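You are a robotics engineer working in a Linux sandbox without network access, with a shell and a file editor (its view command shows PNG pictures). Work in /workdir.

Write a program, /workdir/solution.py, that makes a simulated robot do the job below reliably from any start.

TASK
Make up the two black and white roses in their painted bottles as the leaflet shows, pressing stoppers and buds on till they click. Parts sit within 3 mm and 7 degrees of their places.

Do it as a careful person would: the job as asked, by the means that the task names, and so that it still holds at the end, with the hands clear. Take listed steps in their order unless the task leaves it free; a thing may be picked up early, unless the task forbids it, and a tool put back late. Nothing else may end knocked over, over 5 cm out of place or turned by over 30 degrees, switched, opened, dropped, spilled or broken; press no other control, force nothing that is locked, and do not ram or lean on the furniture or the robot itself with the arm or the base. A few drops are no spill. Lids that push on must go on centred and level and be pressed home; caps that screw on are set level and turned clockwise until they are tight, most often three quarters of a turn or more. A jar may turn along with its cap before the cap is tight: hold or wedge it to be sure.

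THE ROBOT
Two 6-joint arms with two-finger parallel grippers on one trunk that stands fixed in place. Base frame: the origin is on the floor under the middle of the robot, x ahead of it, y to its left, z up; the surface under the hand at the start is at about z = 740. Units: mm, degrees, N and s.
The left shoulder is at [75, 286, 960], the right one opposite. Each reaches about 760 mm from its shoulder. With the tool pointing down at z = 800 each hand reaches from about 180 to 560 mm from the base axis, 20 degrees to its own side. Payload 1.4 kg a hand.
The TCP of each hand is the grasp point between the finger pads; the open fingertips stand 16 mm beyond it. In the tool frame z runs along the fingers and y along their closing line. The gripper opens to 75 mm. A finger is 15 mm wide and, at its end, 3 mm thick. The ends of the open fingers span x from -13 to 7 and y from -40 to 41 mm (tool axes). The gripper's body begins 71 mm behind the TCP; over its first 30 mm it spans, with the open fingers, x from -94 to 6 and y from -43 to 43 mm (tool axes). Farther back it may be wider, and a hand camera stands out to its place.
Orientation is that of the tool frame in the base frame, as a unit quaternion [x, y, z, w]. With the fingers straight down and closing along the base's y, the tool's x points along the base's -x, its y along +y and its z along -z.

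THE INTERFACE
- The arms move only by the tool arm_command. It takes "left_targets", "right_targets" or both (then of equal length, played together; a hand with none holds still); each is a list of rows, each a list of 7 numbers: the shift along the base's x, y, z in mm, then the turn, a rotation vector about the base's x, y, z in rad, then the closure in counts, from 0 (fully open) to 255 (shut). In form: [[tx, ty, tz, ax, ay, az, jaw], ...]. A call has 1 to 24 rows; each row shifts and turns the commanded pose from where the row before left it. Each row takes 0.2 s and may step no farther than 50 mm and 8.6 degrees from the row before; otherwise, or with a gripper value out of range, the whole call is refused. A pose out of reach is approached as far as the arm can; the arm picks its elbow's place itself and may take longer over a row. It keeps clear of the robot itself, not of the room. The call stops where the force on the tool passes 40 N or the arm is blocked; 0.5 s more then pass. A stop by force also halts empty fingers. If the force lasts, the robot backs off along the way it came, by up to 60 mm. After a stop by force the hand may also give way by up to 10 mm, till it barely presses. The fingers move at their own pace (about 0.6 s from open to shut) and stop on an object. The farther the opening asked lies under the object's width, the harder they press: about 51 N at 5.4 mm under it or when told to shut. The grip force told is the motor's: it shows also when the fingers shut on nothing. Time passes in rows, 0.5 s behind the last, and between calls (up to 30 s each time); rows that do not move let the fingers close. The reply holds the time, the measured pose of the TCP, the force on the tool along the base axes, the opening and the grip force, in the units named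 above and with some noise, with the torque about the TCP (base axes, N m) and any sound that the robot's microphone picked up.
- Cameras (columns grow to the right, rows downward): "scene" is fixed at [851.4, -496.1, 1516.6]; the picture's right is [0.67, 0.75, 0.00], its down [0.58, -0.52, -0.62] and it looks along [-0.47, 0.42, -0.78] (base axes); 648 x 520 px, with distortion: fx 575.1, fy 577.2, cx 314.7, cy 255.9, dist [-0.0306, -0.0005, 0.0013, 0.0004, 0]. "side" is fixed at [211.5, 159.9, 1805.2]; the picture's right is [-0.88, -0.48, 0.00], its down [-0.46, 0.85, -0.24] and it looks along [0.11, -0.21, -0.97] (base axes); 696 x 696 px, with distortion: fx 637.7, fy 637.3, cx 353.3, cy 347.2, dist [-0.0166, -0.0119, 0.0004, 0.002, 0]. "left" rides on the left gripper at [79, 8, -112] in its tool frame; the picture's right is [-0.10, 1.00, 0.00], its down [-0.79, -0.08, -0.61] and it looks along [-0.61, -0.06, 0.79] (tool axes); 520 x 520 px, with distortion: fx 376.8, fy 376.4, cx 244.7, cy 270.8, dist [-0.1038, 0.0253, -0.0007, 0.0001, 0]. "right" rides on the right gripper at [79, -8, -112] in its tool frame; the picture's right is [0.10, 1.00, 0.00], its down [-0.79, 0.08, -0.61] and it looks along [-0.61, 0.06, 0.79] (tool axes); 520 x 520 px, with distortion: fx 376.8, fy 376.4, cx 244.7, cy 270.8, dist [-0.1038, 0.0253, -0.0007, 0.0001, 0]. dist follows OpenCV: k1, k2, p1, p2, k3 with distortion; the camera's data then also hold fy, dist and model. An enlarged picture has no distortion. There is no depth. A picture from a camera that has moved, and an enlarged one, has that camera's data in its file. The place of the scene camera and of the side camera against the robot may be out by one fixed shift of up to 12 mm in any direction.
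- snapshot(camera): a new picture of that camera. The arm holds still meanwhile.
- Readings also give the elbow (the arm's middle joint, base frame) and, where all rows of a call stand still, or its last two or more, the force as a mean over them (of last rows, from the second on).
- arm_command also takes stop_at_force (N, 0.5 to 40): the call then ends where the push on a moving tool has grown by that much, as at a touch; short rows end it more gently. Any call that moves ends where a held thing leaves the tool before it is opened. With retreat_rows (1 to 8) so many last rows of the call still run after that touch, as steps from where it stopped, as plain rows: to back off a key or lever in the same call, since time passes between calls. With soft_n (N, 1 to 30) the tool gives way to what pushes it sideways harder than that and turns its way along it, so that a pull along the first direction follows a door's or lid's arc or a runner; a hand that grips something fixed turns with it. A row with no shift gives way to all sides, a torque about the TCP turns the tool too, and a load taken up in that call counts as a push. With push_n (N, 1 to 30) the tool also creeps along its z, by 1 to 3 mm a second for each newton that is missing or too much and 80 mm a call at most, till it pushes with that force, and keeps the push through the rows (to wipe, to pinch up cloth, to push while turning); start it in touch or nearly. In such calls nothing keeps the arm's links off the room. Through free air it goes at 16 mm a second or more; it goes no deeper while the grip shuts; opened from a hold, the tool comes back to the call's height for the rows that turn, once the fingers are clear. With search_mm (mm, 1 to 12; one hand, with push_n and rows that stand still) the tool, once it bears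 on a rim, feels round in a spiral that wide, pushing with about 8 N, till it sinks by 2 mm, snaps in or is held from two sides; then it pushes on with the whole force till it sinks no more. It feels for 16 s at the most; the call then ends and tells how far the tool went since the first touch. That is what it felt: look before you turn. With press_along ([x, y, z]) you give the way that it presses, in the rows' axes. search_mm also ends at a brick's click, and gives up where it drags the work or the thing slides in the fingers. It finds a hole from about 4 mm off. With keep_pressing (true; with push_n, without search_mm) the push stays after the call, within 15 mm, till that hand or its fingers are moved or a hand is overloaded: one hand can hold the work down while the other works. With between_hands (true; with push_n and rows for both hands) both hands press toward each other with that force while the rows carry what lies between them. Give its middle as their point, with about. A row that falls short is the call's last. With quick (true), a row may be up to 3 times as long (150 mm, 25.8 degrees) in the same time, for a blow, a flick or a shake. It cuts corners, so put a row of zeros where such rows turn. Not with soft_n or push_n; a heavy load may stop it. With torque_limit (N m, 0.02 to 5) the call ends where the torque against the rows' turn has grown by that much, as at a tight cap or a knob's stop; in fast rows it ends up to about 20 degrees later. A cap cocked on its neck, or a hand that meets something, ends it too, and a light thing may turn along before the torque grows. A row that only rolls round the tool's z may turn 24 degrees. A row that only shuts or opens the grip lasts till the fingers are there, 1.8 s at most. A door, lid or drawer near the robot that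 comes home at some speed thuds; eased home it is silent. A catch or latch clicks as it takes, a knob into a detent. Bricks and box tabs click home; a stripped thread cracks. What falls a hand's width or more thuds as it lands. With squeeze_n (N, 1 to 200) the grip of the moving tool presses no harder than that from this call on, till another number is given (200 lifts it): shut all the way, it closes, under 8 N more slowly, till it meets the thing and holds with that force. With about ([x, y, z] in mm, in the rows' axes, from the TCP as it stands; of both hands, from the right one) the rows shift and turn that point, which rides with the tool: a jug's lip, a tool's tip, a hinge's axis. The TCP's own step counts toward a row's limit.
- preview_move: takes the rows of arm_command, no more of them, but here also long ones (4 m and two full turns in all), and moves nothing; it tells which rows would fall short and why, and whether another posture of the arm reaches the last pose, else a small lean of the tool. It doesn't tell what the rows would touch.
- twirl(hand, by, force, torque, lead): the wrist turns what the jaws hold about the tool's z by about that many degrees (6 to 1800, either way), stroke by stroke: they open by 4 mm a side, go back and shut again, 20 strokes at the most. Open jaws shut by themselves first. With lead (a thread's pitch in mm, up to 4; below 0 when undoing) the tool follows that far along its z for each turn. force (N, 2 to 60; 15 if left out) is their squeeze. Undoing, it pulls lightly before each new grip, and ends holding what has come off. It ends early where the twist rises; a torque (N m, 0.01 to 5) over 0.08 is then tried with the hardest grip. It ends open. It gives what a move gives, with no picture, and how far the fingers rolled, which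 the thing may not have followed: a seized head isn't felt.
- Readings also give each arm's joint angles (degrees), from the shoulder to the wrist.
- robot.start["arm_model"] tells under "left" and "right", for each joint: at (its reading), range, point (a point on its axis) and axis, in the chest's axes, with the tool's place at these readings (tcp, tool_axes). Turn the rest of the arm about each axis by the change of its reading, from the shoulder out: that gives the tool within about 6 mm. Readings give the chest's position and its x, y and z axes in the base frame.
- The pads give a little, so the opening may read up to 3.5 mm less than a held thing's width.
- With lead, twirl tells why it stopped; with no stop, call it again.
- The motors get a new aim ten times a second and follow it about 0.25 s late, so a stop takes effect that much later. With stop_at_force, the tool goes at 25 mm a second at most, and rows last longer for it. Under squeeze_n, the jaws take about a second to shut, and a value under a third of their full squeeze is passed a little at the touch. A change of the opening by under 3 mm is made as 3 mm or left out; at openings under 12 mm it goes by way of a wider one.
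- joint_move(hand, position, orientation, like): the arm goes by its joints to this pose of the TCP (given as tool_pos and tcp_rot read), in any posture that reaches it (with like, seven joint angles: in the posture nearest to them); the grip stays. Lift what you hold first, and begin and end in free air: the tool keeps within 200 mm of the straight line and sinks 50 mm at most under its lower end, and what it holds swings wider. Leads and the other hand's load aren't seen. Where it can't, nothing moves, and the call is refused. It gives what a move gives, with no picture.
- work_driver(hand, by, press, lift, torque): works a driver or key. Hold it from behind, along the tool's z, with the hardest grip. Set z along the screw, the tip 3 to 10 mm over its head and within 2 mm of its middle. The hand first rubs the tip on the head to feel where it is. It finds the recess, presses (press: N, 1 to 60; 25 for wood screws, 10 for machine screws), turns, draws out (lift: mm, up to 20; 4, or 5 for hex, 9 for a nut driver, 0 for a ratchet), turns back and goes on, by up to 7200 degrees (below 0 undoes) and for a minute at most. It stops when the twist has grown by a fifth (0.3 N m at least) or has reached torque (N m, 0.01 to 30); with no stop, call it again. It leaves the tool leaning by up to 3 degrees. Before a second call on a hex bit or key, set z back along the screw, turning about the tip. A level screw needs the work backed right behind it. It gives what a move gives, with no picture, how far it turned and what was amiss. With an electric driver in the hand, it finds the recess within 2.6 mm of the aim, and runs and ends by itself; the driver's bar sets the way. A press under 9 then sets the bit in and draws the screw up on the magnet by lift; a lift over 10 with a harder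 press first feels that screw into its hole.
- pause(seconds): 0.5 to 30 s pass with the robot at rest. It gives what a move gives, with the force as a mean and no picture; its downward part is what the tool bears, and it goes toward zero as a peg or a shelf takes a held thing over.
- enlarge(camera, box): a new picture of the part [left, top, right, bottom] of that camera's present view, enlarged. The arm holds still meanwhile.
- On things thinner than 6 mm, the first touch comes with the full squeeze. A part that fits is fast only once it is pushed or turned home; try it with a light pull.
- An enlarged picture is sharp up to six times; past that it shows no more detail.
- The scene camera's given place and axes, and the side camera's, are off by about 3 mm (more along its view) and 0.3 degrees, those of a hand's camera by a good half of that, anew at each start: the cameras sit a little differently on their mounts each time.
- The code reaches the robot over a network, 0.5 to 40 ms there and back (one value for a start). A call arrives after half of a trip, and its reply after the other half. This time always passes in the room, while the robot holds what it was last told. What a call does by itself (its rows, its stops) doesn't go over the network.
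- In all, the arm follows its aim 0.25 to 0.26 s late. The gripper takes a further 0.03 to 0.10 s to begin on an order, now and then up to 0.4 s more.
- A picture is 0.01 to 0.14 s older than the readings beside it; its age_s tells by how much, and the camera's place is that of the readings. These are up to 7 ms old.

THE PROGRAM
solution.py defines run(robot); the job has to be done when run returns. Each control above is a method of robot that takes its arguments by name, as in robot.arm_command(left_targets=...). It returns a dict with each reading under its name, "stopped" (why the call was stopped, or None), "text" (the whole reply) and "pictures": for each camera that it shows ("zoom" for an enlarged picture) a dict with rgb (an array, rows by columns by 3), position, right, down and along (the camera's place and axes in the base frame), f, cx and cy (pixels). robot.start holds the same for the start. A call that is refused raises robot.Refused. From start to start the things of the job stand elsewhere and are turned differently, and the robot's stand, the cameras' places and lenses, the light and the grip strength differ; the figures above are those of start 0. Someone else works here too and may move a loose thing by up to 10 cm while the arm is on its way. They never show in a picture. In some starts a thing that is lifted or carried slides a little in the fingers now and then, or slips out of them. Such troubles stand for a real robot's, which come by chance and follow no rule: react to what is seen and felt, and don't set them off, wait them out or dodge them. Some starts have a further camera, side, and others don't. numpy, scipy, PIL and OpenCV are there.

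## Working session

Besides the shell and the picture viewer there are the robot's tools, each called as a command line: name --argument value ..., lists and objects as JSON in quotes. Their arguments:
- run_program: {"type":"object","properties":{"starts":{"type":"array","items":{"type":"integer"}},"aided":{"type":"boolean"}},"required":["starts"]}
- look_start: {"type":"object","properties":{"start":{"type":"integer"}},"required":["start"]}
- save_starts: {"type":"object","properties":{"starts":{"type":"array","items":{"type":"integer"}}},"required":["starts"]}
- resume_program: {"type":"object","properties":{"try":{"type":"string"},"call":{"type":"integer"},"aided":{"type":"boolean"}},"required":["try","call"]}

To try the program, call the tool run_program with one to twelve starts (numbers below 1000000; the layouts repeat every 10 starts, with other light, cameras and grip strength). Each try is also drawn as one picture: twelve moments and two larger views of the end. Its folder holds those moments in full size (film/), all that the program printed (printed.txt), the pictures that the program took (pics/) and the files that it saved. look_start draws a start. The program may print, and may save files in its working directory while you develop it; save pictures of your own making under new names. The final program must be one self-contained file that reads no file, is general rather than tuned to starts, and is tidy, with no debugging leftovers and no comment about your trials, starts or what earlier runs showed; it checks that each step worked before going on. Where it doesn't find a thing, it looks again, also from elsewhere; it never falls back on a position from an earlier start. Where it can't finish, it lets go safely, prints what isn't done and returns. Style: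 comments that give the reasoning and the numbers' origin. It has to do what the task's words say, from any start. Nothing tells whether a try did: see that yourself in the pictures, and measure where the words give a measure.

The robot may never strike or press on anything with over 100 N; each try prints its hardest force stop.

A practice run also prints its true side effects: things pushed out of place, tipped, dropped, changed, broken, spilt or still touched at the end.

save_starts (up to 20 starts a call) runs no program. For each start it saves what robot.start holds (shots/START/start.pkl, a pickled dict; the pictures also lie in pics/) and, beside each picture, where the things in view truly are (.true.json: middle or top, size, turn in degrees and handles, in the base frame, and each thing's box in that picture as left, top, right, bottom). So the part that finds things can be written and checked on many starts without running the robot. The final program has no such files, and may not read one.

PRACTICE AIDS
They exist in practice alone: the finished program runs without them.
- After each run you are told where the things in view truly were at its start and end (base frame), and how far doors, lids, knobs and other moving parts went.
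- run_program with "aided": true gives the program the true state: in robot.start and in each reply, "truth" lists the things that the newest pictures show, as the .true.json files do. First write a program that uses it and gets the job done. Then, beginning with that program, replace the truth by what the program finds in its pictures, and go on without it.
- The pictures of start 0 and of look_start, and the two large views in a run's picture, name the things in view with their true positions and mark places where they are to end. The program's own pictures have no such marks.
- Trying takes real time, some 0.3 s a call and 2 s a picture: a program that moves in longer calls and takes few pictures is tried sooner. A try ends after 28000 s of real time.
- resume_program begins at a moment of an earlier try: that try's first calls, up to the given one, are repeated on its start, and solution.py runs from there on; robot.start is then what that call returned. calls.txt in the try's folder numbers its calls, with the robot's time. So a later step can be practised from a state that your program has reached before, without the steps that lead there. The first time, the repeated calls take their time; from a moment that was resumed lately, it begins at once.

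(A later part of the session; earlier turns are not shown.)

```bash
cd /workdir && cat src/a_geom.py src/b_arm.py src/c_move.py
```

```text
"""Make up the pair of bottle roses as the leaflet shows."""
import itertools
from functools import cached_property

import cv2
import numpy as np
from scipy import ndimage
from scipy.linalg import block_diag
from scipy.spatial import ConvexHull
from scipy.spatial.transform import Rotation

X, Y, Z = np.eye(3)


class Trouble(Exception):
    """A step did not work out; the message says what was seen or felt."""


# --------------------------------------------------------------------------------------
# Geometry.  Poses are 4 x 4 matrices in mm; angles are in degrees; arrays may be stacked.
# --------------------------------------------------------------------------------------

def norm(v):
    return np.linalg.norm(v, axis=-1)


def unit(v):
    v = np.asarray(v, float)
    return v / np.maximum(norm(v), 1e-12)[..., None]


def turn(rotvec):
    """Rotation matrices for rotation vectors given in degrees."""
    v = np.radians(np.asarray(rotvec, float))
    return Rotation.from_rotvec(v.reshape(-1, 3)).as_matrix().reshape(v.shape + (3,))


def about(axis, angle):
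    return turn(np.asarray(angle, float)[..., None] * axis)


def turn_of(R):
    """Rotation vectors in degrees for rotation matrices."""
    return np.degrees(Rotation.from_matrix(R.reshape(-1, 3, 3)).as_rotvec()).reshape(R.shape[:-1])


def angle(a, b):
    return np.degrees(np.arccos(np.clip((unit(a) * unit(b)).sum(-1), -1, 1)))


def pose(R=np.eye(3), p=(0, 0, 0)):
    R, p = np.asarray(R, float), np.asarray(p, float)
    T = np.zeros(np.broadcast_shapes(R.shape[:-2], p.shape[:-1]) + (4, 4))
    T[..., :3, :3], T[..., :3, 3], T[..., 3, 3] = R, p, 1
    return T


def inv(T):
    R = np.swapaxes(T[..., :3, :3], -1, -2)
    return pose(R, -(R @ T[..., :3, 3:])[..., 0])


def carry(T, points):
    """Points (n x 3, or one) taken through one pose or a stack of them."""
    points = np.asarray(points, float)
    if points.ndim == 1:
        return T[..., :3, :3] @ points + T[..., :3, 3]
    return points @ np.swapaxes(T[..., :3, :3], -1, -2) + T[..., None, :3, 3]


def nudged(T, step):
    """T shifted by step[:3] and turned about its own origin by step[3:], along world axes."""
    step = np.asarray(step, float)
    return pose(turn(step[..., 3:]) @ T[..., :3, :3], T[..., :3, 3] + step[..., :3])


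def shifted(T, shift):
    return pose(T[..., :3, :3], T[..., :3, 3] + shift)


def step_to(A, B):
    """The step for which nudged(A, step) is B."""
    R = B[..., :3, :3] @ np.swapaxes(A[..., :3, :3], -1, -2)
    return np.concatenate([B[..., :3, 3] - A[..., :3, 3], turn_of(R)], -1)


def swing(a, b):
    """The shortest rotation that takes direction a to direction b."""
    axis = np.cross(a, b)
    axis = np.where(norm(axis)[..., None] < 1e-9, np.cross(a, X + 0.37 * Y), axis)
    return turn(unit(axis) * angle(a, b)[..., None])


def grid(*axes):
    """All combinations of the given values, one flat array for each axis."""
    return [g.ravel() for g in np.meshgrid(*axes, indexing="ij")]


# Hues as log(red / green) and log(blue / green), measured in balanced pictures. Light and shade
# hardly change them. Black and white are both grey, and differ in brightness.
HUES = [("grey", 0.0, 0.0), ("grey", 0.05, -0.06), ("pink", 0.23, 0.14), ("blue", -0.18, 0.08),
        ("green", -0.38, -0.42), ("green", -0.28, -0.5), ("green", -0.23, -0.27), ("green", -0.18, -0.55),
        ("yellow", 0.04, -0.36), ("wood", 0.2, -0.27), ("wood", 0.3, -0.42), ("wood", 0.13, -0.22),
        ("mat", -0.41, -0.14), ("mat", -0.2, -0.09)]
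GRIPPER_GREY = np.array([58.7, 57.0, 55.0])         # its colour when the marble is a neutral 210


class View:
    """A picture without distortion, together with the pose of its camera."""

    def __init__(self, picture, T, arm):
        self.K = np.array([[picture["f"], 0, picture["cx"]],
                           [0, picture.get("fy", picture["f"]), picture["cy"]], [0, 0, 1.0]])
        self.rgb = np.ascontiguousarray(picture["rgb"], np.uint8)
        if "dist" in picture:
            self.rgb = cv2.undistort(self.rgb, self.K, np.asarray(picture["dist"], float))
        self.T, self.f = T, self.K[0, 0]
        self.size = np.array(self.rgb.shape[1::-1])
        self.arm, self.q = arm, arm.q
        self.screens = arm.solids()     # bodies of the robot that stand in this view
        self.doubt = 0.8                # mm that it may be off sideways, as calibration leaves it

    @property
    def eye(self):
        return self.T[:3, 3]

    def project(self, points):
        """Pixels and depths of world points."""
        p = (points - self.eye) @ self.T[:3, :3] @ self.K.T
        return p[..., :2] / np.maximum(p[..., 2:], 1.0), p[..., 2]

    def rays(self, pixels):
        ones = np.ones(np.shape(pixels)[:-1] + (1,))
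        return np.concatenate([pixels, ones], -1) @ np.linalg.inv(self.K).T @ self.T[:3, :3].T

    def on_plane(self, pixels, z):
        rays = self.rays(pixels)
        return self.eye + rays * (z - self.eye[2]) / np.minimum(rays[..., 2:], -1e-6)

    def inside(self, pixels, margin=2):
        return ((pixels >= margin) & (pixels < self.size - 1 - margin)).all(-1)

    def cover(self, solids):
        """A mask of the pixels that the solids cover."""
        mask = np.zeros(self.rgb.shape[:2], np.uint8)
        for solid in solids:
            pixels, depth = self.project(solid.corners)
            if (depth > 5).sum() >= 3:
                outline = cv2.convexHull(np.clip(pixels[depth > 5], -1e4, 1e4).astype(np.float32))
                cv2.fillConvexPoly(mask, outline.round().astype(np.int32), 1)
        return mask

    @cached_property
    def clear(self):
        """A mask of the pixels that are well clear of the robot."""
        grow = 2 * int(self.f / 60) + 1
        return 1 - cv2.dilate(self.cover(self.screens), np.ones((grow, grow), np.uint8))

    @cached_property
    def shades(self):
        """For each pixel the nearest of the HUES, and its brightness."""
        rgb = cv2.GaussianBlur(self.rgb.astype(np.float32), (0, 0), 0.8) * self.arm.balance.astype(np.float32)
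        red, green, blue = cv2.split(np.log(rgb + 8))
        hue = np.argmin([(red - green - a) ** 2 + (blue - green - b) ** 2 for _, a, b in HUES], 0)
        light = rgb.max(2)
        # Black takes on the tint of the wood beside it, but no shadow makes the wood that dark.
        return np.where((light < 42) & (red > green), 0, hue).astype(np.uint8), light.astype(np.uint8)

    def mask(self, colour, leeway=0):
        """The pixels of that colour. Leeway lets black and white overlap, for unusual exposures,
        and takes in the yellow that a thin leaf gives when it is blurred with the wood."""
        hue, light = self.shades
        if colour in ("black", "white"):
            return self.mask("grey") & (light < 80 + leeway if colour == "black" else light >= 80 - leeway)
        names = ("green", "yellow") if colour == "green" and leeway else (colour,)
        return np.array([name in names for name, _, _ in HUES])[hue]

    @cached_property
    def slopes(self):
        """Squared slopes of the log colours (xx, xy, yy), so that edges on black count like others."""
        level = cv2.GaussianBlur(np.log(self.rgb.astype(np.float32) + 18), (0, 0), 0.9)
        dy, dx = np.gradient(level, axis=(0, 1))
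        slopes = np.dstack([(dx * dx).sum(2), (dx * dy).sum(2), (dy * dy).sum(2)])
        grain = np.sqrt(np.median(slopes[..., 0] + slopes[..., 2]))
        return slopes / np.float32(max(0.025, 3 * grain) ** 2)


def camera_pose(picture):
    axes = np.array([picture["right"], picture["down"], picture["along"]]).T
    return pose(Rotation.from_matrix(axes).as_matrix(), picture["position"])


def sample(image, pixels):
    """Bilinear samples of an image at an array of pixels."""
    flat = np.asarray(pixels, np.float32).reshape(-1, 2)
    padded = np.concatenate([flat, np.zeros((-len(flat) % 256 or 256, 2), np.float32)])
    out = cv2.remap(image, padded.reshape(-1, 256, 2), None, cv2.INTER_LINEAR,
                    borderMode=cv2.BORDER_REPLICATE)
    return out.reshape((-1,) + image.shape[2:])[:len(flat)].reshape(pixels.shape[:-1] + image.shape[2:])


# --------------------------------------------------------------------------------------
# The arms.  Joint vectors hold the six real joints as they are read: base, shoulder,
# elbow, wrist pitch, wrist swing, roll.
# --------------------------------------------------------------------------------------

OPEN = 75.0                                 # the widest opening of the fingers
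REAL_JOINTS = [0, 1, 3, 4, 5, 6]            # the third of the seven that are told is rigid
FLIP = np.diag([-1.0, 1.0, -1.0])           # the tool's axes when it points straight down


class Chain:
    """Forward and inverse kinematics of one arm. The lengths are those of arm_model."""

    LINKS = np.array([264.0, 252.24, 74.0])     # upper arm, forearm, wrist
    KINK = 13.76                                # the forearm's chord rises 60 mm in 245 mm
    SHOULDER = 20.0                             # ahead of the base joint's axis
    TCP = np.array([-44.0, 0.0, -166.3])        # from where swing and roll axes cross

    def __init__(self, side, base=np.zeros(6), links=np.zeros(3)):
        self.side = side
        self.base = self.home = nudged(pose(p=[60, 300 * side, 960]), base)
        self.links = self.LINKS + links

    def frames(self, q):
        """The tool's pose, and for each joint a point on its axis and that axis."""
        q = np.moveaxis(np.asarray(q, float), -1, 0)
        yaw = self.base[:3, :3] @ about(Z, -self.side * q[0])
        shoulder = self.base[:3, 3] + self.SHOULDER * yaw[..., 0]
        elbow = shoulder + self.links[0] * (yaw @ about(Y, q[1]))[..., 2]
        wrist = elbow + self.links[1] * (yaw @ about(Y, q[1] + q[2] - 90 - self.KINK))[..., 0]
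        pitch = yaw @ about(Y, q[1] + q[2] + q[3] - 180)
        cross = wrist - self.links[2] * pitch[..., 2]
        R = pitch @ about(X, self.side * (q[4] - 90)) @ about(Z, self.side * q[5])
        points = [self.base[:3, 3] + 0 * shoulder, shoulder, elbow, wrist, cross, cross]
        axes = [-self.side * yaw[..., 2], yaw[..., 1], yaw[..., 1], yaw[..., 1],
                self.side * pitch[..., 0], self.side * R[..., 2]]
        return pose(R @ FLIP, cross + R @ self.TCP), np.stack(points, -2), np.stack(axes, -2)

    def forward(self, q):
        return self.frames(q)[0]

    def jacobian(self, q, point=None):
        """Shift of a point on the tool (the TCP if none) and turn, per degree of each joint."""
        T, points, axes = self.frames(q)
        point = T[:3, 3] if point is None else point
        return np.vstack([np.radians(np.cross(axes, point - points)).T, axes.T])

    def inverse(self, T):
        """Joints for tool poses, elbow up; NaN where the pose is too far away."""
        T = inv(self.base) @ T
        R = T[..., :3, :3] @ FLIP
        cross = T[..., :3, 3] - R @ self.TCP
        yaw = np.degrees(np.arctan2(cross[..., 1], cross[..., 0]))
        M = about(Z, -yaw) @ R
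        pitch = np.arctan2(M[..., 0, 2], M[..., 2, 2])
        upper, fore, wrist = self.links
        out = norm(cross[..., :2]) - self.SHOULDER + wrist * np.sin(pitch)
        up = cross[..., 2] + wrist * np.cos(pitch)
        with np.errstate(invalid="ignore"):
            bend = np.arccos((out ** 2 + up ** 2 - upper ** 2 - fore ** 2) / (2 * upper * fore))
        lean = np.degrees(np.arctan2(out, up) - np.arctan2(fore * np.sin(bend), upper + fore * np.cos(bend)))
        elbow = np.degrees(bend) + self.KINK
        return np.stack([-self.side * yaw, lean, elbow, np.degrees(pitch) + 180 - lean - elbow,
                         90 - self.side * np.degrees(np.arcsin(np.clip(M[..., 1, 2], -1, 1))),
                         self.side * np.degrees(np.arctan2(M[..., 1, 0], M[..., 1, 1]))], -1)


class Errors:
    """How the true arm differs from what its motors read. Each entry: usual value, spread."""

    PRIOR = {
        "zero": ([0] * 6, [1, 1, 1.5, 3, 3, 3]),                      # joint zeros, degrees
        "base": ([0] * 6, [7, 7, 4, 0.4, 0.6, 0.4]),                  # mm and degrees
        "links": ([0] * 3, [1.5] * 3),                                # mm
        "mount": ([0] * 6, [2, 2, 2, 0.25, 0.25, 0.25]),              # the camera on the hand
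        "sag": ([0, 0.11, -0.15, 0.8, 0.9, 0], [1e-3, 0.06, 0.08, 0.25, 0.5, 1e-3]),  # degrees per N m
        "gain": ([0, -0.55, 0, 0, 0, 0], [0.15, 0.3, 0.25, 0.3, 0.2, 0.05]),       # degrees per radian
    }
    MEAN, SPREAD = (np.concatenate(column).astype(float) for column in zip(*PRIOR.values()))
    MIDDLE = np.array([25, 20, 90, 60, 90, 0])
    MASSES = [1.5, 1.0, 0.45, 0.4, 0.8]         # kg, estimates for the links from the upper arm out

    def __init__(self, side, mount, values=MEAN):
        ends = np.cumsum([len(mean) for mean, _ in self.PRIOR.values()])
        self.zero, base, links, shift, self.sag, self.gain = np.split(values, ends[:-1])
        self.values, self.chain, self.mount = values, Chain(side, base, links), nudged(mount, shift)

    def bend(self, q):
        """True minus read joint angles."""
        T, points, axes = self.chain.frames(q)
        middles = [(points[..., i, :] + points[..., i + 1, :]) / 2 for i in (1, 2, 3, 4)]
        middles.append(carry(T, [-35, 0, -100]))
        torque = np.zeros(np.shape(q))
        for i, (middle, mass) in enumerate(zip(middles, self.MASSES)):
            lever = (middle[..., None, :] - points[..., :i + 2, :]) / 1000
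            torque[..., :i + 2] += (np.cross(lever, -9.81 * mass * Z) * axes[..., :i + 2, :]).sum(-1)
        return self.zero + self.sag * torque + self.gain * np.radians(q - self.MIDDLE)

    def tool(self, q):
        return self.chain.forward(q + self.bend(q))

    def joints(self, T):
        """The readings at which the tool truly has the pose T."""
        true = self.chain.inverse(T)
        safe = np.nan_to_num(true)
        return true - self.bend(safe - self.bend(safe))


class Arm:
    """One arm: what it was told, what it reads, and where it truly is."""

    # A joint comes to rest this far behind its command (degrees), going down and going up, with
    # the hand 400 mm out; the shoulder's friction grows with each 100 mm more.
    LAG = np.array([[0.50, 1.35, 0.90, 0.72, 0.73, 0.66], [0.53, 1.02, 0.66, 0.68, 0.75, 0.68]])
    LAG_GROWTH = np.outer([0.3, 0.18], np.eye(6)[1])
    # A motor takes up its gear's play, and so reads this much too far, once its command leads by
    # about the second row's degrees. Both were measured by the shift of the hand's pictures.
    PLAY, PLAY_WIDTH = np.array([[0.17, 0.05, 0.04, 0.12, 0.12, 0.1], [0.13, 1.0, 0.8, 0.5, 0.5, 0.5]])
    # Degrees that each motor's loop gives to one N m (80 and 10 N m per radian), and that its gear adds.
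    GIVE, FLEX = np.array([0.72] * 3 + [5.7] * 3), np.array([0.1] * 3 + [0.85] * 3)
    SLIP = np.array([0.15, 0.2, 0.4, 0.15, 0.06, 0.1])      # the scatter of one small step, degrees

    def __init__(self, robot, name):
        self.robot, self.name = robot, name
        self.side = 1 if name == "left" else -1
        self.ideal = Chain(self.side)
        model = robot.start["arm_model"][name]
        self.limits = np.array(model["range"], float)[REAL_JOINTS]
        self.q = np.array(model["at"], float)[REAL_JOINTS]
        self.told, self.jaw = self.q.copy(), 0
        self.other, self.held, self.held_gap, self.clicks = None, None, 0.0, 0
        self.balance = np.ones(3)       # gains that take the colour cast out of its camera's pictures
        self.lens = robot.start["pictures"][name]
        self.given_mount = inv(self.ideal.forward(self.q)) @ camera_pose(self.lens)
        self.errors = Errors(self.side, self.given_mount)
        self.read(robot.start)

    def read(self, reply):
        """Take in a reply. Joints come in tenths of a degree; the tool's pose refines them."""
        coarse = np.array(reply[self.name + "_joint angles"], float)[REAL_JOINTS]
        tool = pose(Rotation.from_quat(reply[self.name + "_tcp_rot"]).as_matrix(), reply[self.name + "_tool_pos"])
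        noise = np.array([0.1] * 3 + [0.04] * 3 + [0.03] * 6)
        rows = np.vstack([self.ideal.jacobian(coarse), np.eye(6)]) / noise[:, None]
        misfit = np.r_[step_to(self.ideal.forward(coarse), tool), np.zeros(6)] / noise
        q = coarse + np.linalg.lstsq(rows, misfit, rcond=None)[0]
        self.q = q - self.PLAY * np.tanh((self.told - q) / self.PLAY_WIDTH)
        self.gap = reply[self.name + "_finger_gap"]
        self.grip = reply[self.name + "_finger_force"]
        self.force = np.array(reply[self.name + "_contact_force"], float)

    @property
    def tool(self):
        return self.errors.tool(self.q)

    def trim(self, correction=None):
        """Move the arm's model so that it agrees with the pictures just here; with None, undo that."""
        chain = self.errors.chain
        chain.base = chain.home if correction is None else correction @ chain.base

    def play(self, path, rest=0, pace=1.0, **options):
        """Command the joints along a path, then stand still for so many rows. False if cut short."""
        joints = [self.told]
        for q in path:
            ends = self.ideal.forward(np.linspace(joints[-1], q, 9))
            steps = step_to(ends[:-1], ends[1:])
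            # A row may step 50 mm and 8.6 degrees; stay well under both.
            count = len(steps) * max(norm(steps[:, :3]).max() / 42, norm(steps[:, 3:]).max() / 7.5) / pace
            joints.extend(np.linspace(joints[-1], q, max(1, int(np.ceil(count))) + 1)[1:])
        joints = np.array(joints + [joints[-1]] * rest)
        poses = self.ideal.forward(joints)
        steps = step_to(poses[:-1], poses[1:])
        rows = [[*map(float, s[:3]), *map(float, np.radians(s[3:])), int(self.jaw)] for s in steps]
        for first in range(0, len(rows), 24):
            reply = self.robot.arm_command(**{self.name + "_targets": rows[first:first + 24]}, **options)
            self.told = joints[min(first + 24, len(rows))]
            self.read(reply)
            self.other.read(reply)          # an idle arm creeps toward its command
            self.clicks += "click" in reply["text"]
            cut_short = reply["stopped"] or "out of reach" in reply["text"]
            if cut_short:
                note("cut short", why=str(reply["stopped"]), force=self.force)
                self.take_up()
            if self.held and self.gap < max(self.held_gap - 4, 0.3 * self.held_gap):
                raise Trouble("the %s slipped out of the fingers" % self.lose())
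            if cut_short:
                return False
        return True

    def lose(self):
        part, self.held = self.held, None
        part.last_seen, part.T, part.grip = self.tool[:3, 3], None, None
        return part

    def take_up(self):
        """A call that ends early leaves the command somewhere unknown. Set it to where the arm is."""
        self.told = self.centred()
        T = self.ideal.forward(self.told)
        try:
            self.read(self.robot.joint_move(hand=self.name, position=T[:3, 3].tolist(),
                                            orientation=Rotation.from_matrix(T[:3, :3]).as_quat().tolist(),
                                            like=np.insert(self.told, 2, 0).tolist()))
        except self.robot.Refused:
            pass

    def set_gap(self, gap, rest=4, **options):
        self.jaw = int(round(255 * (1 - np.clip(gap, 0, OPEN) / OPEN)))
        self.play([], rest, **options)

    def lags(self, q):
        out = norm(self.ideal.forward(q)[..., :2, 3] - self.ideal.base[:2, 3])
        return self.LAG + self.LAG_GROWTH * (out[..., None, None] - 400) / 100

    def centred(self):
        """The command that leaves every joint in the middle of its friction band."""
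        down, up = self.lags(self.q)
        return self.q + (up - down) / 2

    def relax(self, rest=1):
        """Take the load off whatever the tool bears on, and keep the joints from creeping."""
        self.play(np.linspace(self.told, self.centred(), 3)[1:], rest)

    def effect(self, point):
        """How a point on the tool shifts and turns with each joint."""
        return self.errors.chain.jacobian(self.q + self.errors.bend(self.q), point)

    def go(self, path, rest=4, **options):
        """Run along the waypoints, each commanded far enough ahead, and come to rest at the last."""
        path = np.array(path)
        ways, lags = np.clip(np.diff(path, axis=0, prepend=[self.q]) / 0.1, -1, 1), self.lags(path)
        leads = ways * np.where(ways > 0, lags[:, 1], lags[:, 0])
        return self.play([self.q + leads[0], *(path + leads)], rest, **options)

    def line_to(self, goal, start=None, spacing=8.0):
        """The postures along the straight line of the tool to the goal."""
        start = self.tool if start is None else start
        step = step_to(start, goal)
        count = int(max(norm(step[:3]) / spacing, norm(step[3:]) / 3)) + 1
        return self.errors.joints(nudged(start, np.linspace(0, 1, count + 1)[1:, None] * step))

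    def glide(self, goal, rest=3, spacing=8.0, **options):
        """Move the tool straight to the goal, at most so many mm a row."""
        path = self.line_to(goal, spacing=spacing)
        if np.isnan(path).any():
            raise Trouble("the %s arm cannot reach that far" % self.name)
        return self.go(path, rest, **options)

    def settle(self, goal, point, within, turned_within=(2.5, 2.5, 2.5), way_on=Z, tries=14):
        """Work the tool toward the goal till a point on it is within so many mm along x, y and z.

        The joints stick and slip, so small steps are made by short pulses of the command, and the
        friction that each joint meets here is learnt on the way. The wrist steps most finely and
        makes up for the rest. A miss along way_on counts as a miss in height only.
        """
        scale = np.diag(1 / np.r_[np.ones(3) * within, turned_within])
        scale[:2, 2] = -scale[:2, :2] @ way_on[:2] / way_on[2]
        middle, band = self.centred(), np.tile(self.lags(self.q).mean(0), (2, 1))
        choices = np.array(list(itertools.product((0, 1), repeat=6)))[1:]
        luck = np.random.default_rng(0).normal(size=(100, 1, 6))
        for _ in range(tries):
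            tool, start = self.tool, self.q
            miss = scale @ np.r_[carry(goal, point) - carry(tool, point), step_to(tool, goal)[3:]]
            if max(norm(miss[:2]), np.abs(miss[2:]).max()) < 1:
                return True
            # Among all sets of joints, move the one that is likeliest to end within the bounds.
            weight = np.array([1, 1, 1, 1.6, 1.6, 1.6])
            effect, miss = scale @ self.effect(carry(tool, point)) * weight[:, None], miss * weight
            steps = np.linalg.pinv(effect * choices[:, None]) @ miss * choices
            made = steps + luck * (self.SLIP + 0.1 * np.abs(steps)) * choices
            left = miss - made @ effect.T
            want = steps[np.argmax((1 / (1 + norm(left[..., :2]) ** 6 + (left[..., 2:] ** 6).sum(-1))).mean(0))]
            way = np.sign(want)
            sides = (way > 0).astype(int), np.arange(6)
            middle = np.where(way, self.centred(), middle)
            push = want + way * band[sides]
            # The motors' lag passes on little more than half of a pulse that lasts one row.
            short = np.abs(want) < 0.35
            rows = [middle + np.where(short, 0, push * share) for share in (0.6, 1)] if not short.all() else []
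            self.play(rows + [middle + np.where(short, 1.8 * push, push), middle + want], 1)
            band[sides] += 0.7 * np.clip((want - (self.q - start)) * way, -0.2, np.where(short, 0.2, 0.5))
            middle = np.where(way, self.centred(), middle)
        return False

    def dip(self, point, depth):
        """Lower a point on the tool by the shoulder alone, for then no other joint can stick or jump.
        Returns how far it sank. If it meets something, it bears on that with 4 N at most."""
        height, middle, shoulder = carry(self.tool, point)[2], self.centred(), np.eye(6)[1]
        per_mm, band = -1 / self.effect(carry(self.tool, point))[2, 1], self.lags(self.q).mean(0)
        for extra in (1, 3.5, 6, 8.5):          # the arm gives about 2 mm to each newton
            self.play(np.linspace(self.told, middle + shoulder * (band + (depth + extra) * per_mm), 4)[1:], 2)
            sunk = height - carry(self.tool, point)[2]
            if sunk > depth - 1:
                break
        return sunk

    def push_down(self, point, most):
        """Bear straight down on a point, harder and harder up to so many N, till something clicks.

        A lower command alone would also shove sideways, the wrist being so much softer than the
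        arm. So each joint is commanded ahead by what it gives under its share of the force, and
        the wrist steers against any drift that remains.
        """
        start, rest, effect, clicks = self.q, self.centred(), self.effect(point)[:3], self.clicks
        torque, steer = np.degrees(-effect[2]) / 1000, np.zeros(6)
        note("press", levers=torque * 1000, q=start)
        for force in np.arange(4, most + 1, 2.0):
            clicked = self.clicks > clicks          # one more step follows a click, to be sure it is home
            whole = self.play([rest + steer + force * torque * (self.GIVE + self.FLEX)], 1)
            drift = effect @ (self.q - start - (force - 4) * torque * self.FLEX)
            note("push", force=force, felt=self.force, drift=drift, dq=self.q - start, steer=steer[3:5], click=self.clicks - clicks)
            if clicked or not whole or norm(drift[:2]) > 9:
                break
            steer[3:5] -= 0.7 * np.linalg.solve(effect[:2, 3:5], drift[:2])
        self.play(np.linspace(self.told, rest, 6)[1:], 1)
        return self.clicks > clicks

    def solids(self):
        tool = self.tool
        return [solid.at(tool) for solid in finger_solids(self.gap) + HAND_SOLIDS]

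    def vantages(self, targets, distances, rng):
        """Random postures that put each target into the upper part of the camera's picture, clear
        of the fingers. Returns them (NaN if out of reach) and the camera's poses."""
        count, mount = len(targets), self.errors.mount
        along = unit(rng.normal(size=(count, 3)))
        along[:, 2] = -np.abs(along[:, 2])
        in_camera = np.c_[rng.uniform(-0.3, 0.3, count), rng.uniform(-0.48, -0.22, count), np.ones(count)]
        R = turn(along * rng.uniform(-180, 180, (count, 1))) @ swing(in_camera @ mount[:3, :3].T, along)
        eyes = targets - along * rng.uniform(*distances, (count, 1))
        T = pose(R, eyes - R @ mount[:3, 3])
        return self.errors.joints(T), T @ mount

    def look(self, point=None, width=None):
        """A picture from the hand's camera: all of it, or so many mm wide round a point."""
        T = self.tool @ self.errors.mount
        if point is None:
            picture = self.robot.snapshot(camera=self.name)["pictures"][self.name]
        else:
            lens, seen = self.lens, carry(inv(T), point)
            flat = seen[:2] / seen[2]
            middle = lens["f"] * flat * (1 + lens["dist"][0] * flat @ flat) + [lens["cx"], lens["cy"]]
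            size = np.array(lens["rgb"].shape[1::-1])
            # Past six times an enlargement shows no more detail.
            half = int(np.clip(lens["f"] * width / seen[2] / 2, size.min() / 12, size.min() / 2 - 2))
            middle = np.clip(middle, half, size - half - 1).astype(int)
            corners = [int(c) for c in (*(middle - half), *(middle + half))]
            picture = self.robot.enlarge(camera=self.name, box=corners)["pictures"]["zoom"]
        return View(picture, T, self)
```

```bash
cd /workdir && cat src/m_work.py
```

```text
# --------------------------------------------------------------------------------------
# The work: looking, taking a part, putting it in its place and checking it there.
# --------------------------------------------------------------------------------------

POISE = 2.5         # mm over its hole or the stem's tip at which a part is finally lined up


class Job:
    def __init__(self, robot):
        self.arms = [Arm(robot, "left"), Arm(robot, "right")]
        for arm, other in (self.arms, self.arms[::-1]):
            arm.other = other
        self.bench = Bench()
        self.rng = np.random.default_rng(0)
        self.plan = None
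        self.stale = False          # whether the base may have been moved since it was last found

    # ---- moving about ----

    def space(self, arm, others_way=()):
        other, solids = arm.other, self.bench.solids() + [LOW_GROUND]
        if other.held:
            solids += [hull.at(other.tool @ other.held.grip) for hull in other.held.kind.hulls]
        load = carry(arm.held.grip, arm.held.kind.skin) if arm.held else None
        return Space(arm, solids, other, load=load, others_way=others_way)

    def move(self, arm, q, rest=4):
        arm.trim()
        for margin in (14, 25, 25):
            if arm.go(self.space(arm).path(q, margin), rest):
                return
        raise Trouble("the %s arm is stopped on its way" % arm.name)

    def park(self, arm):
        if np.abs(arm.q - PARKED).max() > 4:
            self.move(arm, PARKED, 0)

    def back_off(self, arm):
        """Draw an empty hand back, or raise a full one, till it is in free air."""
        across, _, along = arm.tool[:3, :3].T
        ways = [Z] if arm.held else unit([-along, across - along, -across - along, across, -across, Z])
        poses = shifted(arm.tool, np.arange(0, 130, 8)[:, None, None] * ways)
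        gaps = self.space(arm).gaps(arm.errors.joints(poses).reshape(-1, 6)).reshape(poses.shape[:2])
        if arm.held:
            gaps[0] = min(gaps[0], gaps[gaps > -50].min(initial=0))      # its load may be in a hole or on the stem
        free = np.logical_and.accumulate(gaps > np.minimum(gaps[0], 3) - 1)
        best = np.unravel_index(np.argmax(np.where(free, np.minimum(gaps, 12), -99)), gaps.shape)
        if best[0]:
            arm.glide(poses[best])

    # ---- looking ----

    def look(self, arm, point=None, width=None):
        view = arm.look(point, width)
        view.screens += arm.other.solids()
        return view

    def watch(self, arm, targets, rate, others_way=()):
        """Take a hand to where its camera sees the targets: for each of some things, points in it.
        rate gives a cost to each direction from which it might look."""
        middle, other = np.vstack(list(targets.values())).mean(0), arm.other
        arm.trim()
        q, cameras = arm.vantages(np.tile(middle, (8000, 1)), (180, 380), self.rng)
        space = self.space(arm, others_way)
        valid = space.within_limits(q)
        q, eyes = q[valid], cameras[valid, :3, 3]
        costs = rate(unit(eyes - middle)) + 0.07 * norm(eyes - middle) + 0.04 * np.abs(q - arm.q).max(1)
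        order = np.argsort(costs)[:1200]
        order = order[space.gaps(q[order]) > 16][:80]
        screens = {*self.bench.screens(), *targets, self.bench.leaflet, *other.solids()}
        centres, radii = Space(other, []).spheres(other.q)
        for i in order:
            for thing, points in targets.items():
                costs[i] += 60 * np.any([screen.hides(eyes[i], points) for screen in screens - {thing}], 0).mean()
            offsets = centres[radii > 13] - eyes[i]
            in_line = norm(np.cross(offsets, unit(middle - eyes[i]))) < radii[radii > 13]
            costs[i] += 80 * (in_line & (norm(offsets) < norm(middle - eyes[i]))).any()
        for i in sorted(order, key=costs.__getitem__)[:4]:
            try:
                return self.move(arm, q[i])
            except Trouble:
                continue
        raise Trouble("the %s hand finds no place to look from" % arm.name)

    def first_look(self):
        """Survey the bench, calibrate both arms on it and find everything."""
        bench = self.bench
        for arm in self.arms:
            arm.take_up()
        # The base is rich in features that both hands can see, and it is where exactness counts.
        views = survey(self.arms, UNSEEN, 19, bench.base.last_seen, self.rng)
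        points = adjust(self.arms, views, feature_tracks(views))
        balance_colours(self.arms, views)
        for view in views:
            view.doubt = 0.4
        find_base(bench.base, views)
        bench.board, bench.leaflet = bench.base.T, find_leaflet(points)
        find_parts(bench, views, bench.parts)
        note("survey", views=views, points=points)

    def search(self, part):
        """Survey the bench anew, from other places, for a part that is not where it was."""
        bench = self.bench
        for arm in self.arms:
            arm.trim()
        views = survey(self.arms, bench.solids() + UNSEEN[:1], 15, part.last_seen, self.rng)
        before, self.stale = bench.base.T, False
        find_base(bench.base, views)
        for other in bench.parts:
            if other.done:
                other.T = bench.base.T @ inv(before) @ other.T
        find_parts(bench, views, [other for other in bench.parts if not other.done])
        note("survey", views=views, missing=str([str(p) for p in bench.parts if p.T is None]))
        # Of two like parts, one is as good as the other.
        for other in bench.parts:
            if part.T is None and str(other) == str(part) and not other.done:
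                part.T, other.T = other.T, None
        if part.T is None:
            raise Trouble("the %s is not in sight" % part)

    def lost(self, part):
        part.last_seen, part.T = part.middle, None
        return Trouble("the %s is not where it should be" % part)

    def inspect(self, part):
        """Look at a loose part closely, from several sides."""
        arm = self.arms[int(part.middle[1] < 0)]
        self.park(arm.other)
        ways = [[-0.6, 1, 1.3], [-0.6, -1, 1.3]]
        if part.kind is BUD:
            # Only its ends, a hole and a spiral, tell clearly which way it lies.
            ways = [Z, part.T[:3, 2] + 0.6 * Z, 0.6 * Z - part.T[:3, 2]]
        views = []
        for way in ways:
            self.watch(arm, {part: carry(part.T, part.kind.skin[:8])}, lambda sights: 0.8 * angle(sights, way))
            views.append(self.look(arm, part.middle, 2 * part.shape.radius + 30))
        ends = [np.eye(4), BUD.end_over_end] if part.kind is BUD else [np.eye(4)]
        tries = [Part(part.kind, part.colour, part.T @ end) for end in ends]
        for guess in tries:
            fit_part(guess, views, self.bench.screens([part]), 2.5)
        best = max(tries, key=lambda guess: guess.support)
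        note("inspect", best, *views, support=[guess.support for guess in tries], moved=best.middle - part.middle, tilt=angle(best.T[:3, 2], Z))
        if best.support < FOUND:
            raise self.lost(part)
        part.T = best.T

    # ---- taking ----

    def approach(self, arm, part, grasp, opening):
        """Bring the fingers to a pose on the part, looking once more on the way."""
        self.park(arm.other)
        arm.set_gap(opening, 0)
        ways = arm.errors.joints(backed(part.T @ grasp, np.arange(45, 140, 10)[:, None]))
        self.move(arm, ways[np.argmax(np.minimum(self.space(arm).gaps(ways), 10))])
        before = part.T
        view = self.look(arm, part.middle, 2 * part.shape.radius + 25)
        fit([part], [view], [loose([2, 2, 0.7], 2, 4)], self.bench.screens([part]), reach=5)
        note("approach", part, view, support=part.support, seen=part.seen, moved=step_to(before, part.T))
        if part.support < 0.8 * FOUND and part.seen[0] > 0.15:
            part.T = before
            raise self.lost(part)
        arm.glide(backed(part.T @ grasp, 2), 2)
        arm.settle(part.T @ grasp, 10 * Z, 1.0, tries=10)
        note("at grasp", miss=step_to(arm.tool, part.T @ grasp))

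    def take(self, part, plan):
        arm, width = plan.arm, plan.hold.width
        self.approach(arm, part, plan.grasp, plan.opening)
        arm.set_gap(0, 8, squeeze_n=part.kind.squeeze)
        note("shut", gap=arm.gap, grip=arm.grip)
        if not max(width - 5, 0.8) < arm.gap < width + 3:
            arm.set_gap(plan.opening)
            raise Trouble("the fingers did not close on the %s" % part)
        arm.held, arm.held_gap, part.grip = part, arm.gap, inv(arm.tool) @ part.T
        # The fingers centre the part and square it to their pads.
        spot, axis = carry(part.grip, np.mean(plan.hold.heights) * Z), part.grip[:3, 2]
        part.grip = pose(swing(axis, axis * [1, 0, 1]), spot * [1, 0, 1]) @ shifted(part.grip, -spot)
        miss = step_to(self.mouth_pose(part), part.T)
        arm.glide(shifted(arm.tool, (HOVER - miss[2] if norm(miss[:2]) < 8 else LIFT) * Z))

    @staticmethod
    def grip_spread(arm):
        """Between flat pads a part can slide, and swing about the closing line, more than anything else."""
        axes = block_diag(*[arm.tool[:3, :3]] * 2)
        return axes @ np.diag(np.array([2.5, 1, 2.5, 2, 6, 2]) ** 2) @ axes.T

    def check_grip(self, arm):
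        """See how the part lies in the fingers. False if it cannot be made out."""
        part, tool = arm.held, arm.tool
        part.T = tool @ part.grip
        view = self.look(arm, part.middle, 2 * part.shape.radius + 30)
        view.doubt = 0.3
        tries = []
        for slide, swung in [(0, 0), *itertools.product((0, 8), (20, -20, 40, -40)), (8, 0), (16, 0)]:
            slid = pose(about(Y, swung), (TIP - 5) * Z - slide * tool[2, :3]) @ pose(p=(5 - TIP) * Z)
            tries.append(Body(part.shape, tool @ slid @ part.grip, part.tint))
            fit(tries[-1:], [view], [self.grip_spread(arm)], reach=6)
            if tries[0].support > 0.5:
                break
        best = max(tries, key=lambda body: body.support + 0.08 * (body is tries[0]))
        moved = step_to(part.grip, inv(tool) @ best.T)
        if best.support > 0.8 * FOUND:
            part.T, part.grip = best.T, inv(tool) @ best.T
        note("grip", part, view, support=[tries[0].support, best.support], seen=best.seen, moved=moved, gap=arm.gap)
        return best.support > 0.8 * FOUND

    def let_go(self, arm, at):
        """Leave the part at that pose. The fingers open as far as gives them most room on both sides."""
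        arm.relax()
        part, arm.held = arm.held, None
        part.T, part.grip = at, None
        way = backed(arm.tool, np.array([0, 8, 20, 40])[:, None])
        things = [solid for solid in self.bench.solids() if solid.high[2] > BOARD_TOP + 3]
        openings = np.minimum(self.plan.hold.width + LET_GO + np.array([0, 4, 9, 15]), OPEN)
        arm.set_gap(max(openings, key=lambda opening: Planner.gaps(arm, way, things, opening).min()))
        arm.glide(way[-1])
        self.back_off(arm)

    def set_aside(self, arm, plan, height=0.0):
        part = arm.held
        goal = shifted(plan.goal @ inv(part.grip), height * Z)
        self.park(arm.other)
        self.move(arm, arm.errors.joints(shifted(goal, LIFT * Z)), 0)
        arm.glide(shifted(goal, 1 * Z), 2)
        arm.settle(goal, part.grip[:3, 3], (3, 3, 1), tries=6)
        self.let_go(arm, plan.goal)

    # ---- putting in place ----

    def mouth_pose(self, part):
        """The pose nearest to its present one in which the part's foot is just at its hole's mouth."""
        place = self.bench.place_of(part)
        R = swing(part.T[:3, 2], place[:3, 2]) @ part.T[:3, :3]
        if part.kind.period == 180:
            R = place[:3, :3] @ about(Z, 0 if R[:, 0] @ place[:3, 0] > 0 else 180)
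        return pose(R, carry(place, self.bench.travel(part) * Z))

    def compare(self, part, views, spread, scales):
        """Fit a part and its host to the same views, allowing more and more error till their edges are met.

        The first view is the working hand's and the last the onlooker's. The host stays where it is
        known to be, so whatever it seems to have moved is an error of the arms. Returns the part's
        pose, corrections for the two arms, and which views show the part and which the host.
        """
        host = part.host
        # The stem ends up hidden in the petals, but the last part on it tells where it is.
        things = [part, host] + [top for top in self.bench.parts if top.done and top.host is host and host.kind is STEM][-1:]
        own = loose(2, 0.3, 0.6) if host.kind is BASE else loose(2.5, 0.6, 0.01)
        tied = len(things) - 1
        fits = []
        for scale in scales:
            bodies = [Body(thing.shape, thing.T, thing.tint) for thing in things]
            for view in views:
                view.doubt = 0.15 if view is views[0] else 3 * scale
            hosts = np.kron(np.ones((tied, tied)), scale ** 2 * own) + np.kron(np.diag(range(tied)), loose(0.5, 1, 4))
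            slips = fit(bodies, views, [scale ** 2 * spread, hosts], self.bench.screens(things), reach=3 + 5 * scale, starts=14)
            supports, seen = np.array([(body.supports, body.seen) for body in bodies]).transpose(1, 0, 2)
            fits.append(((supports * np.minimum(seen, 0.2)).sum() * 0.9 ** len(fits), bodies, slips, supports, seen))
            if not ((supports < FOUND) & (seen > 0.1)).any():
                break
        _, bodies, slips, supports, seen = max(fits, key=lambda entry: entry[0])
        back = host.T @ inv(bodies[1].T)
        shown = (supports > FOUND) & (seen > 0.04)
        note("compare", part, *views, bodies=bodies, support=supports, seen=seen, fits=len(fits), moved=step_to(part.T, bodies[0].T),
             host=step_to(*(shifted(T, T[:3, :3] @ (part.seat[:3, 3] + self.bench.travel(part) * Z)) for T in (host.T, bodies[1].T))), slip=slips[-1])
        return back @ bodies[0].T, (back, back @ pose(p=-slips[-1])), shown[0], shown[1:].any(0)

    def adopt(self, arm, part, T, corrections):
        for looker, correction in zip((arm, arm.other), corrections):
            looker.trim(correction)
        part.T = T
        if arm.held:
            part.grip = inv(arm.tool) @ T

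    def triangulate(self, arm, part, targets, frame, spread, slope, others_way=()):
        """Find a part against its host, the other hand looking on from as many places as it takes
        till two views from differing sides show both. frame: the middle and width of the pictures."""
        others, good = [], [carry(arm.tool @ arm.errors.mount, 0 * Z)]
        for _ in range(4):
            sides = unit((np.reshape(good, (-1, 3)) - frame[0]) * [1, 1, 0])

            def rate(ways):
                cost = 60 * ((unit(ways * [1, 1, 0]) @ sides.T) ** 2).sum(1) + 0.3 * np.abs(90 - angle(ways, Z) - slope)
                return cost + sum(50 * np.exp(-angle(ways, view.eye - frame[0]) / 20) for view in others)

            self.watch(arm.other, targets, rate, others_way)
            others.append(self.look(arm.other, *frame))
            views = [self.look(arm, *frame), *others]
            T, corrections, shows_part, shows_host = self.compare(part, views, spread, (1, 2))
            good = [view.eye for view, both in zip(views, shows_part & shows_host) if both]
            if any(30 < angle(*((np.array(pair) - frame[0]) * [1, 1, 0])) < 150 for pair in itertools.combinations(good, 2)):
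                return self.adopt(arm, part, T, corrections)
            if len(others) > 1 and not shows_part.any():
                break
        self.stale |= not shows_host.any()
        raise Trouble("the %s cannot be made out against the %s" % (part, part.host))

    def frame(self, arm, part):
        """The middle and width of pictures that show a held part and the mouth under it."""
        part.T = arm.tool @ part.grip
        mouth, top = self.mouth_pose(part)[:3, 3], carry(part.T, min(part.kind.length, 45) * Z)
        low = mouth - (20 if part.host.kind is STEM else 14) * Z
        return (top + low) / 2, max(norm(top - low) + 16, np.ptp(part.shape.vertices[:, :2]) + 20)

    def hover(self, arm, part, plan):
        """Hold the part a little over its hole or the stem's tip, and measure where it is."""
        arm.relax()
        frame = self.frame(arm, part)
        mouth = self.mouth_pose(part)[:3, 3]
        depths = [1, 3, 6] if part.host.kind is STEM else [-1]
        targets = {part: carry(part.T, np.outer([1, 6], Z)), part.host: mouth - np.outer(depths, Z)}
        way = arm.line_to(plan.goal @ inv(part.grip), spacing=35)
        self.triangulate(arm, part, targets, frame, self.grip_spread(arm), 35 if part.host.kind is BASE else 22, way)

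    def line_up(self, arm, part, depth, play):
        """Poise the part so that a dip takes it through the middle of the ledge at that depth."""
        within = max(0.22, 0.35 * play)
        turned_within = np.array((1, 1, 0.4) if part.kind is PLATE else (1.3, 1.3, 2.0))
        poise = 1.6 if depth else POISE
        for attempt in range(5):
            ledge = shifted(self.mouth_pose(part), -depth * Z)
            down = arm.effect(ledge[:3, 3])[:3, 1]
            goal = shifted(ledge, poise * down / down[2]) @ inv(part.grip)
            if norm(step_to(arm.tool, goal)[:3]) > 8:
                arm.glide(shifted(goal, 3 * Z), 1)
            ok = arm.settle(goal, part.grip[:3, 3], (within, within, 0.45 * poise), turned_within, down)
            arm.play([], 2)
            note("settled", ok=ok, miss=step_to(goal @ part.grip, arm.tool @ part.grip))
            frame = self.frame(arm, part)
            views = [self.look(looker, *frame) for looker in (arm, arm.other)]
            T, corrections, shows_part, _ = self.compare(part, views, self.grip_spread(arm), (0.2, 1))
            if not shows_part.any():
                return False
            self.adopt(arm, part, T, corrections)
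            miss, slack = step_to(shifted(self.mouth_pose(part), -depth * Z), part.T), 1.4 + 0.25 * attempt
            note("lined", miss=miss, aim=miss[:3] - down * miss[2] / down[2])
            if miss[2] < poise + 2 and norm(miss[:3] - down * miss[2] / down[2]) < slack * within \
                    and (np.abs(miss[3:]) < slack * turned_within).all():
                return True
        return False

    def depth(self, arm, part):
        """How far a held part has gone in."""
        part.T = arm.tool @ part.grip
        return self.mouth_pose(part)[2, 3] - part.T[2, 3]

    def enter(self, arm, part):
        """Work the part past each ledge. A light dip shows whether it is over the hole."""
        for depth, play in part.kind.ledges:
            beyond = 4.5 if depth == part.kind.ledges[-1][0] else 2.8
            for _ in range(3 if play < 1 else 1):
                if not self.line_up(arm, part, depth, play):
                    return False
                arm.dip(part.grip[:3, 3], depth + beyond - self.depth(arm, part))
                passed = self.depth(arm, part) > depth + 0.55 * beyond
                note("dipped", force=arm.force, off=step_to(self.mouth_pose(part), part.T), passed=passed)
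                arm.relax()
                if passed:
                    break
            else:
                return False
        return True

    def lower(self, arm, part, drop):
        """Run the part down to so far above its place, in steps short enough to do no harm if it jams."""
        axis, mouth = part.host.T[:3, 2], self.mouth_pose(part)
        end, stalls = self.bench.travel(part) - drop, 0
        while (depth := self.depth(arm, part)) < end - 2.5:
            arm.glide(shifted(mouth, -min(depth + 16, end) * axis) @ inv(part.grip), 2, spacing=4)
            note("down", force=arm.force, off=step_to(shifted(mouth, -min(depth + 16, end) * axis), arm.tool @ part.grip))
            if self.depth(arm, part) < min(depth + 6, end - 2.5):
                stalls += 1
                if stalls > 3:
                    return False
                arm.settle(shifted(mouth, (1 - self.depth(arm, part)) * axis) @ inv(part.grip), part.grip[:3, 3], (0.5, 0.5, 2), (1, 1, 2), tries=6)
                arm.dip(part.grip[:3, 3], min(4, end - self.depth(arm, part)))
        return True

    def press(self, arm, part):
        """Press a stopper or a bud home while it is still in the fingers. True if it clicked."""
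        arm.set_gap(0, 5, squeeze_n=200)
        arm.held_gap = arm.gap
        for _ in range(3):
            seat = shifted(self.mouth_pose(part), -self.bench.travel(part) * part.host.T[:3, 2])
            arm.settle(shifted(seat, 1.5 * Z) @ inv(part.grip), part.grip[:3, 3], (0.7, 0.7, 1.5), (1.3, 1.3, 3), tries=8)
            clicks = arm.clicks
            arm.dip(part.grip[:3, 3], self.bench.travel(part) - self.depth(arm, part) + 1.5)
            note("landed", off=step_to(seat, arm.tool @ part.grip), gap=arm.gap)
            arm.push_down(seat[:3, 3] + part.kind.length / 4 * Z, 38)
            note("pressed", off=step_to(seat, arm.tool @ part.grip), gap=arm.gap, clicks=arm.clicks - clicks)
            if arm.clicks > clicks:
                return True
        return False

    def put_in(self, arm, part, plan):
        above = shifted(plan.goal, (self.bench.travel(part) + HOVER) * Z)
        self.park(arm.other)
        self.move(arm, arm.errors.joints(above @ inv(part.grip)))
        for _ in range(3):
            self.hover(arm, part, plan)
            if self.enter(arm, part) and self.lower(arm, part, plan.drop):
                break
            arm.glide(shifted(self.mouth_pose(part), HOVER * Z) @ inv(part.grip))
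        else:
            raise Trouble("the %s would not go in" % part)
        part.clicked = part.kind in PRESSED and self.press(arm, part)
        part.T = arm.tool @ part.grip
        self.let_go(arm, shifted(self.mouth_pose(part), -self.bench.travel(part) * part.host.T[:3, 2]))

    def check(self, arm, part):
        """See from two sides that the part sits in its place."""
        frame = part.middle, 2 * part.shape.radius + 50
        try:
            self.triangulate(arm, part, {part: carry(part.T, part.kind.skin[:10])}, frame, loose([2.5, 2.5, 3.5], 3, 6), 35)
        except Trouble:
            raise self.lost(part) from None
        miss = step_to(self.mouth_pose(part), part.T) + np.r_[self.bench.travel(part) * part.host.T[:3, 2], 0, 0, 0]
        note("check", part, off=miss, tilt=angle(part.T[:3, 2], Z))
        if norm(miss[:3]) > 3.5 or norm(miss[3:]) > 6:
            raise Trouble("the %s does not sit right" % part)

    # ---- the whole of one part ----

    def advance(self, part):
        """Take the part one stage further; it is done when it sits in its place."""
        arm = next((arm for arm in self.arms if arm.held), None)
        fresh = arm is None
        if fresh:
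            if part.T is None or self.stale:
                self.search(part)
            self.inspect(part)
            self.plan = Planner(self.bench, self.arms, part, self.rng).plan()
            arm = self.plan.arm
            note("plan", part, arm=arm.name, pitch=np.degrees(np.arctan2(self.plan.grasp[2, 0], -self.plan.grasp[2, 2])), width=self.plan.hold.width, opening=self.plan.opening, drop=self.plan.drop, cost=self.plan.cost, goal=self.plan.goal[:3, 3], tilt=angle(self.plan.goal[:3, 2], Z))
            self.take(part, self.plan)
        known = self.check_grip(arm)
        slid = step_to(inv(self.plan.grasp), part.grip)
        if not (fresh and known and norm(slid[:3]) < 4 and norm(slid[3:]) < 8):
            self.plan = Planner(self.bench, self.arms, part, self.rng).onward(arm, self.plan.hold, known and fresh)
            note("replan", drop=self.plan.drop, cost=self.plan.cost, goal=self.plan.goal[:3, 3], slid=slid)
        if self.plan.drop is None:
            return self.set_aside(arm, self.plan, 0 if known else 8)
        self.put_in(arm, part, self.plan)
        self.check(arm, part)
        part.done = True

    def work(self):
        for part in self.bench.parts:
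            for _ in range(9):
                if part.done:
                    break
                note("attempt", part)
                try:
                    self.advance(part)
                except Trouble as trouble:
                    print("trouble:", trouble)
                    note("TROUBLE", what=str(trouble))
                    for arm in self.arms:
                        self.back_off(arm)
            if not part.done:
                raise Trouble("the %s could not be put in its place" % part)
```

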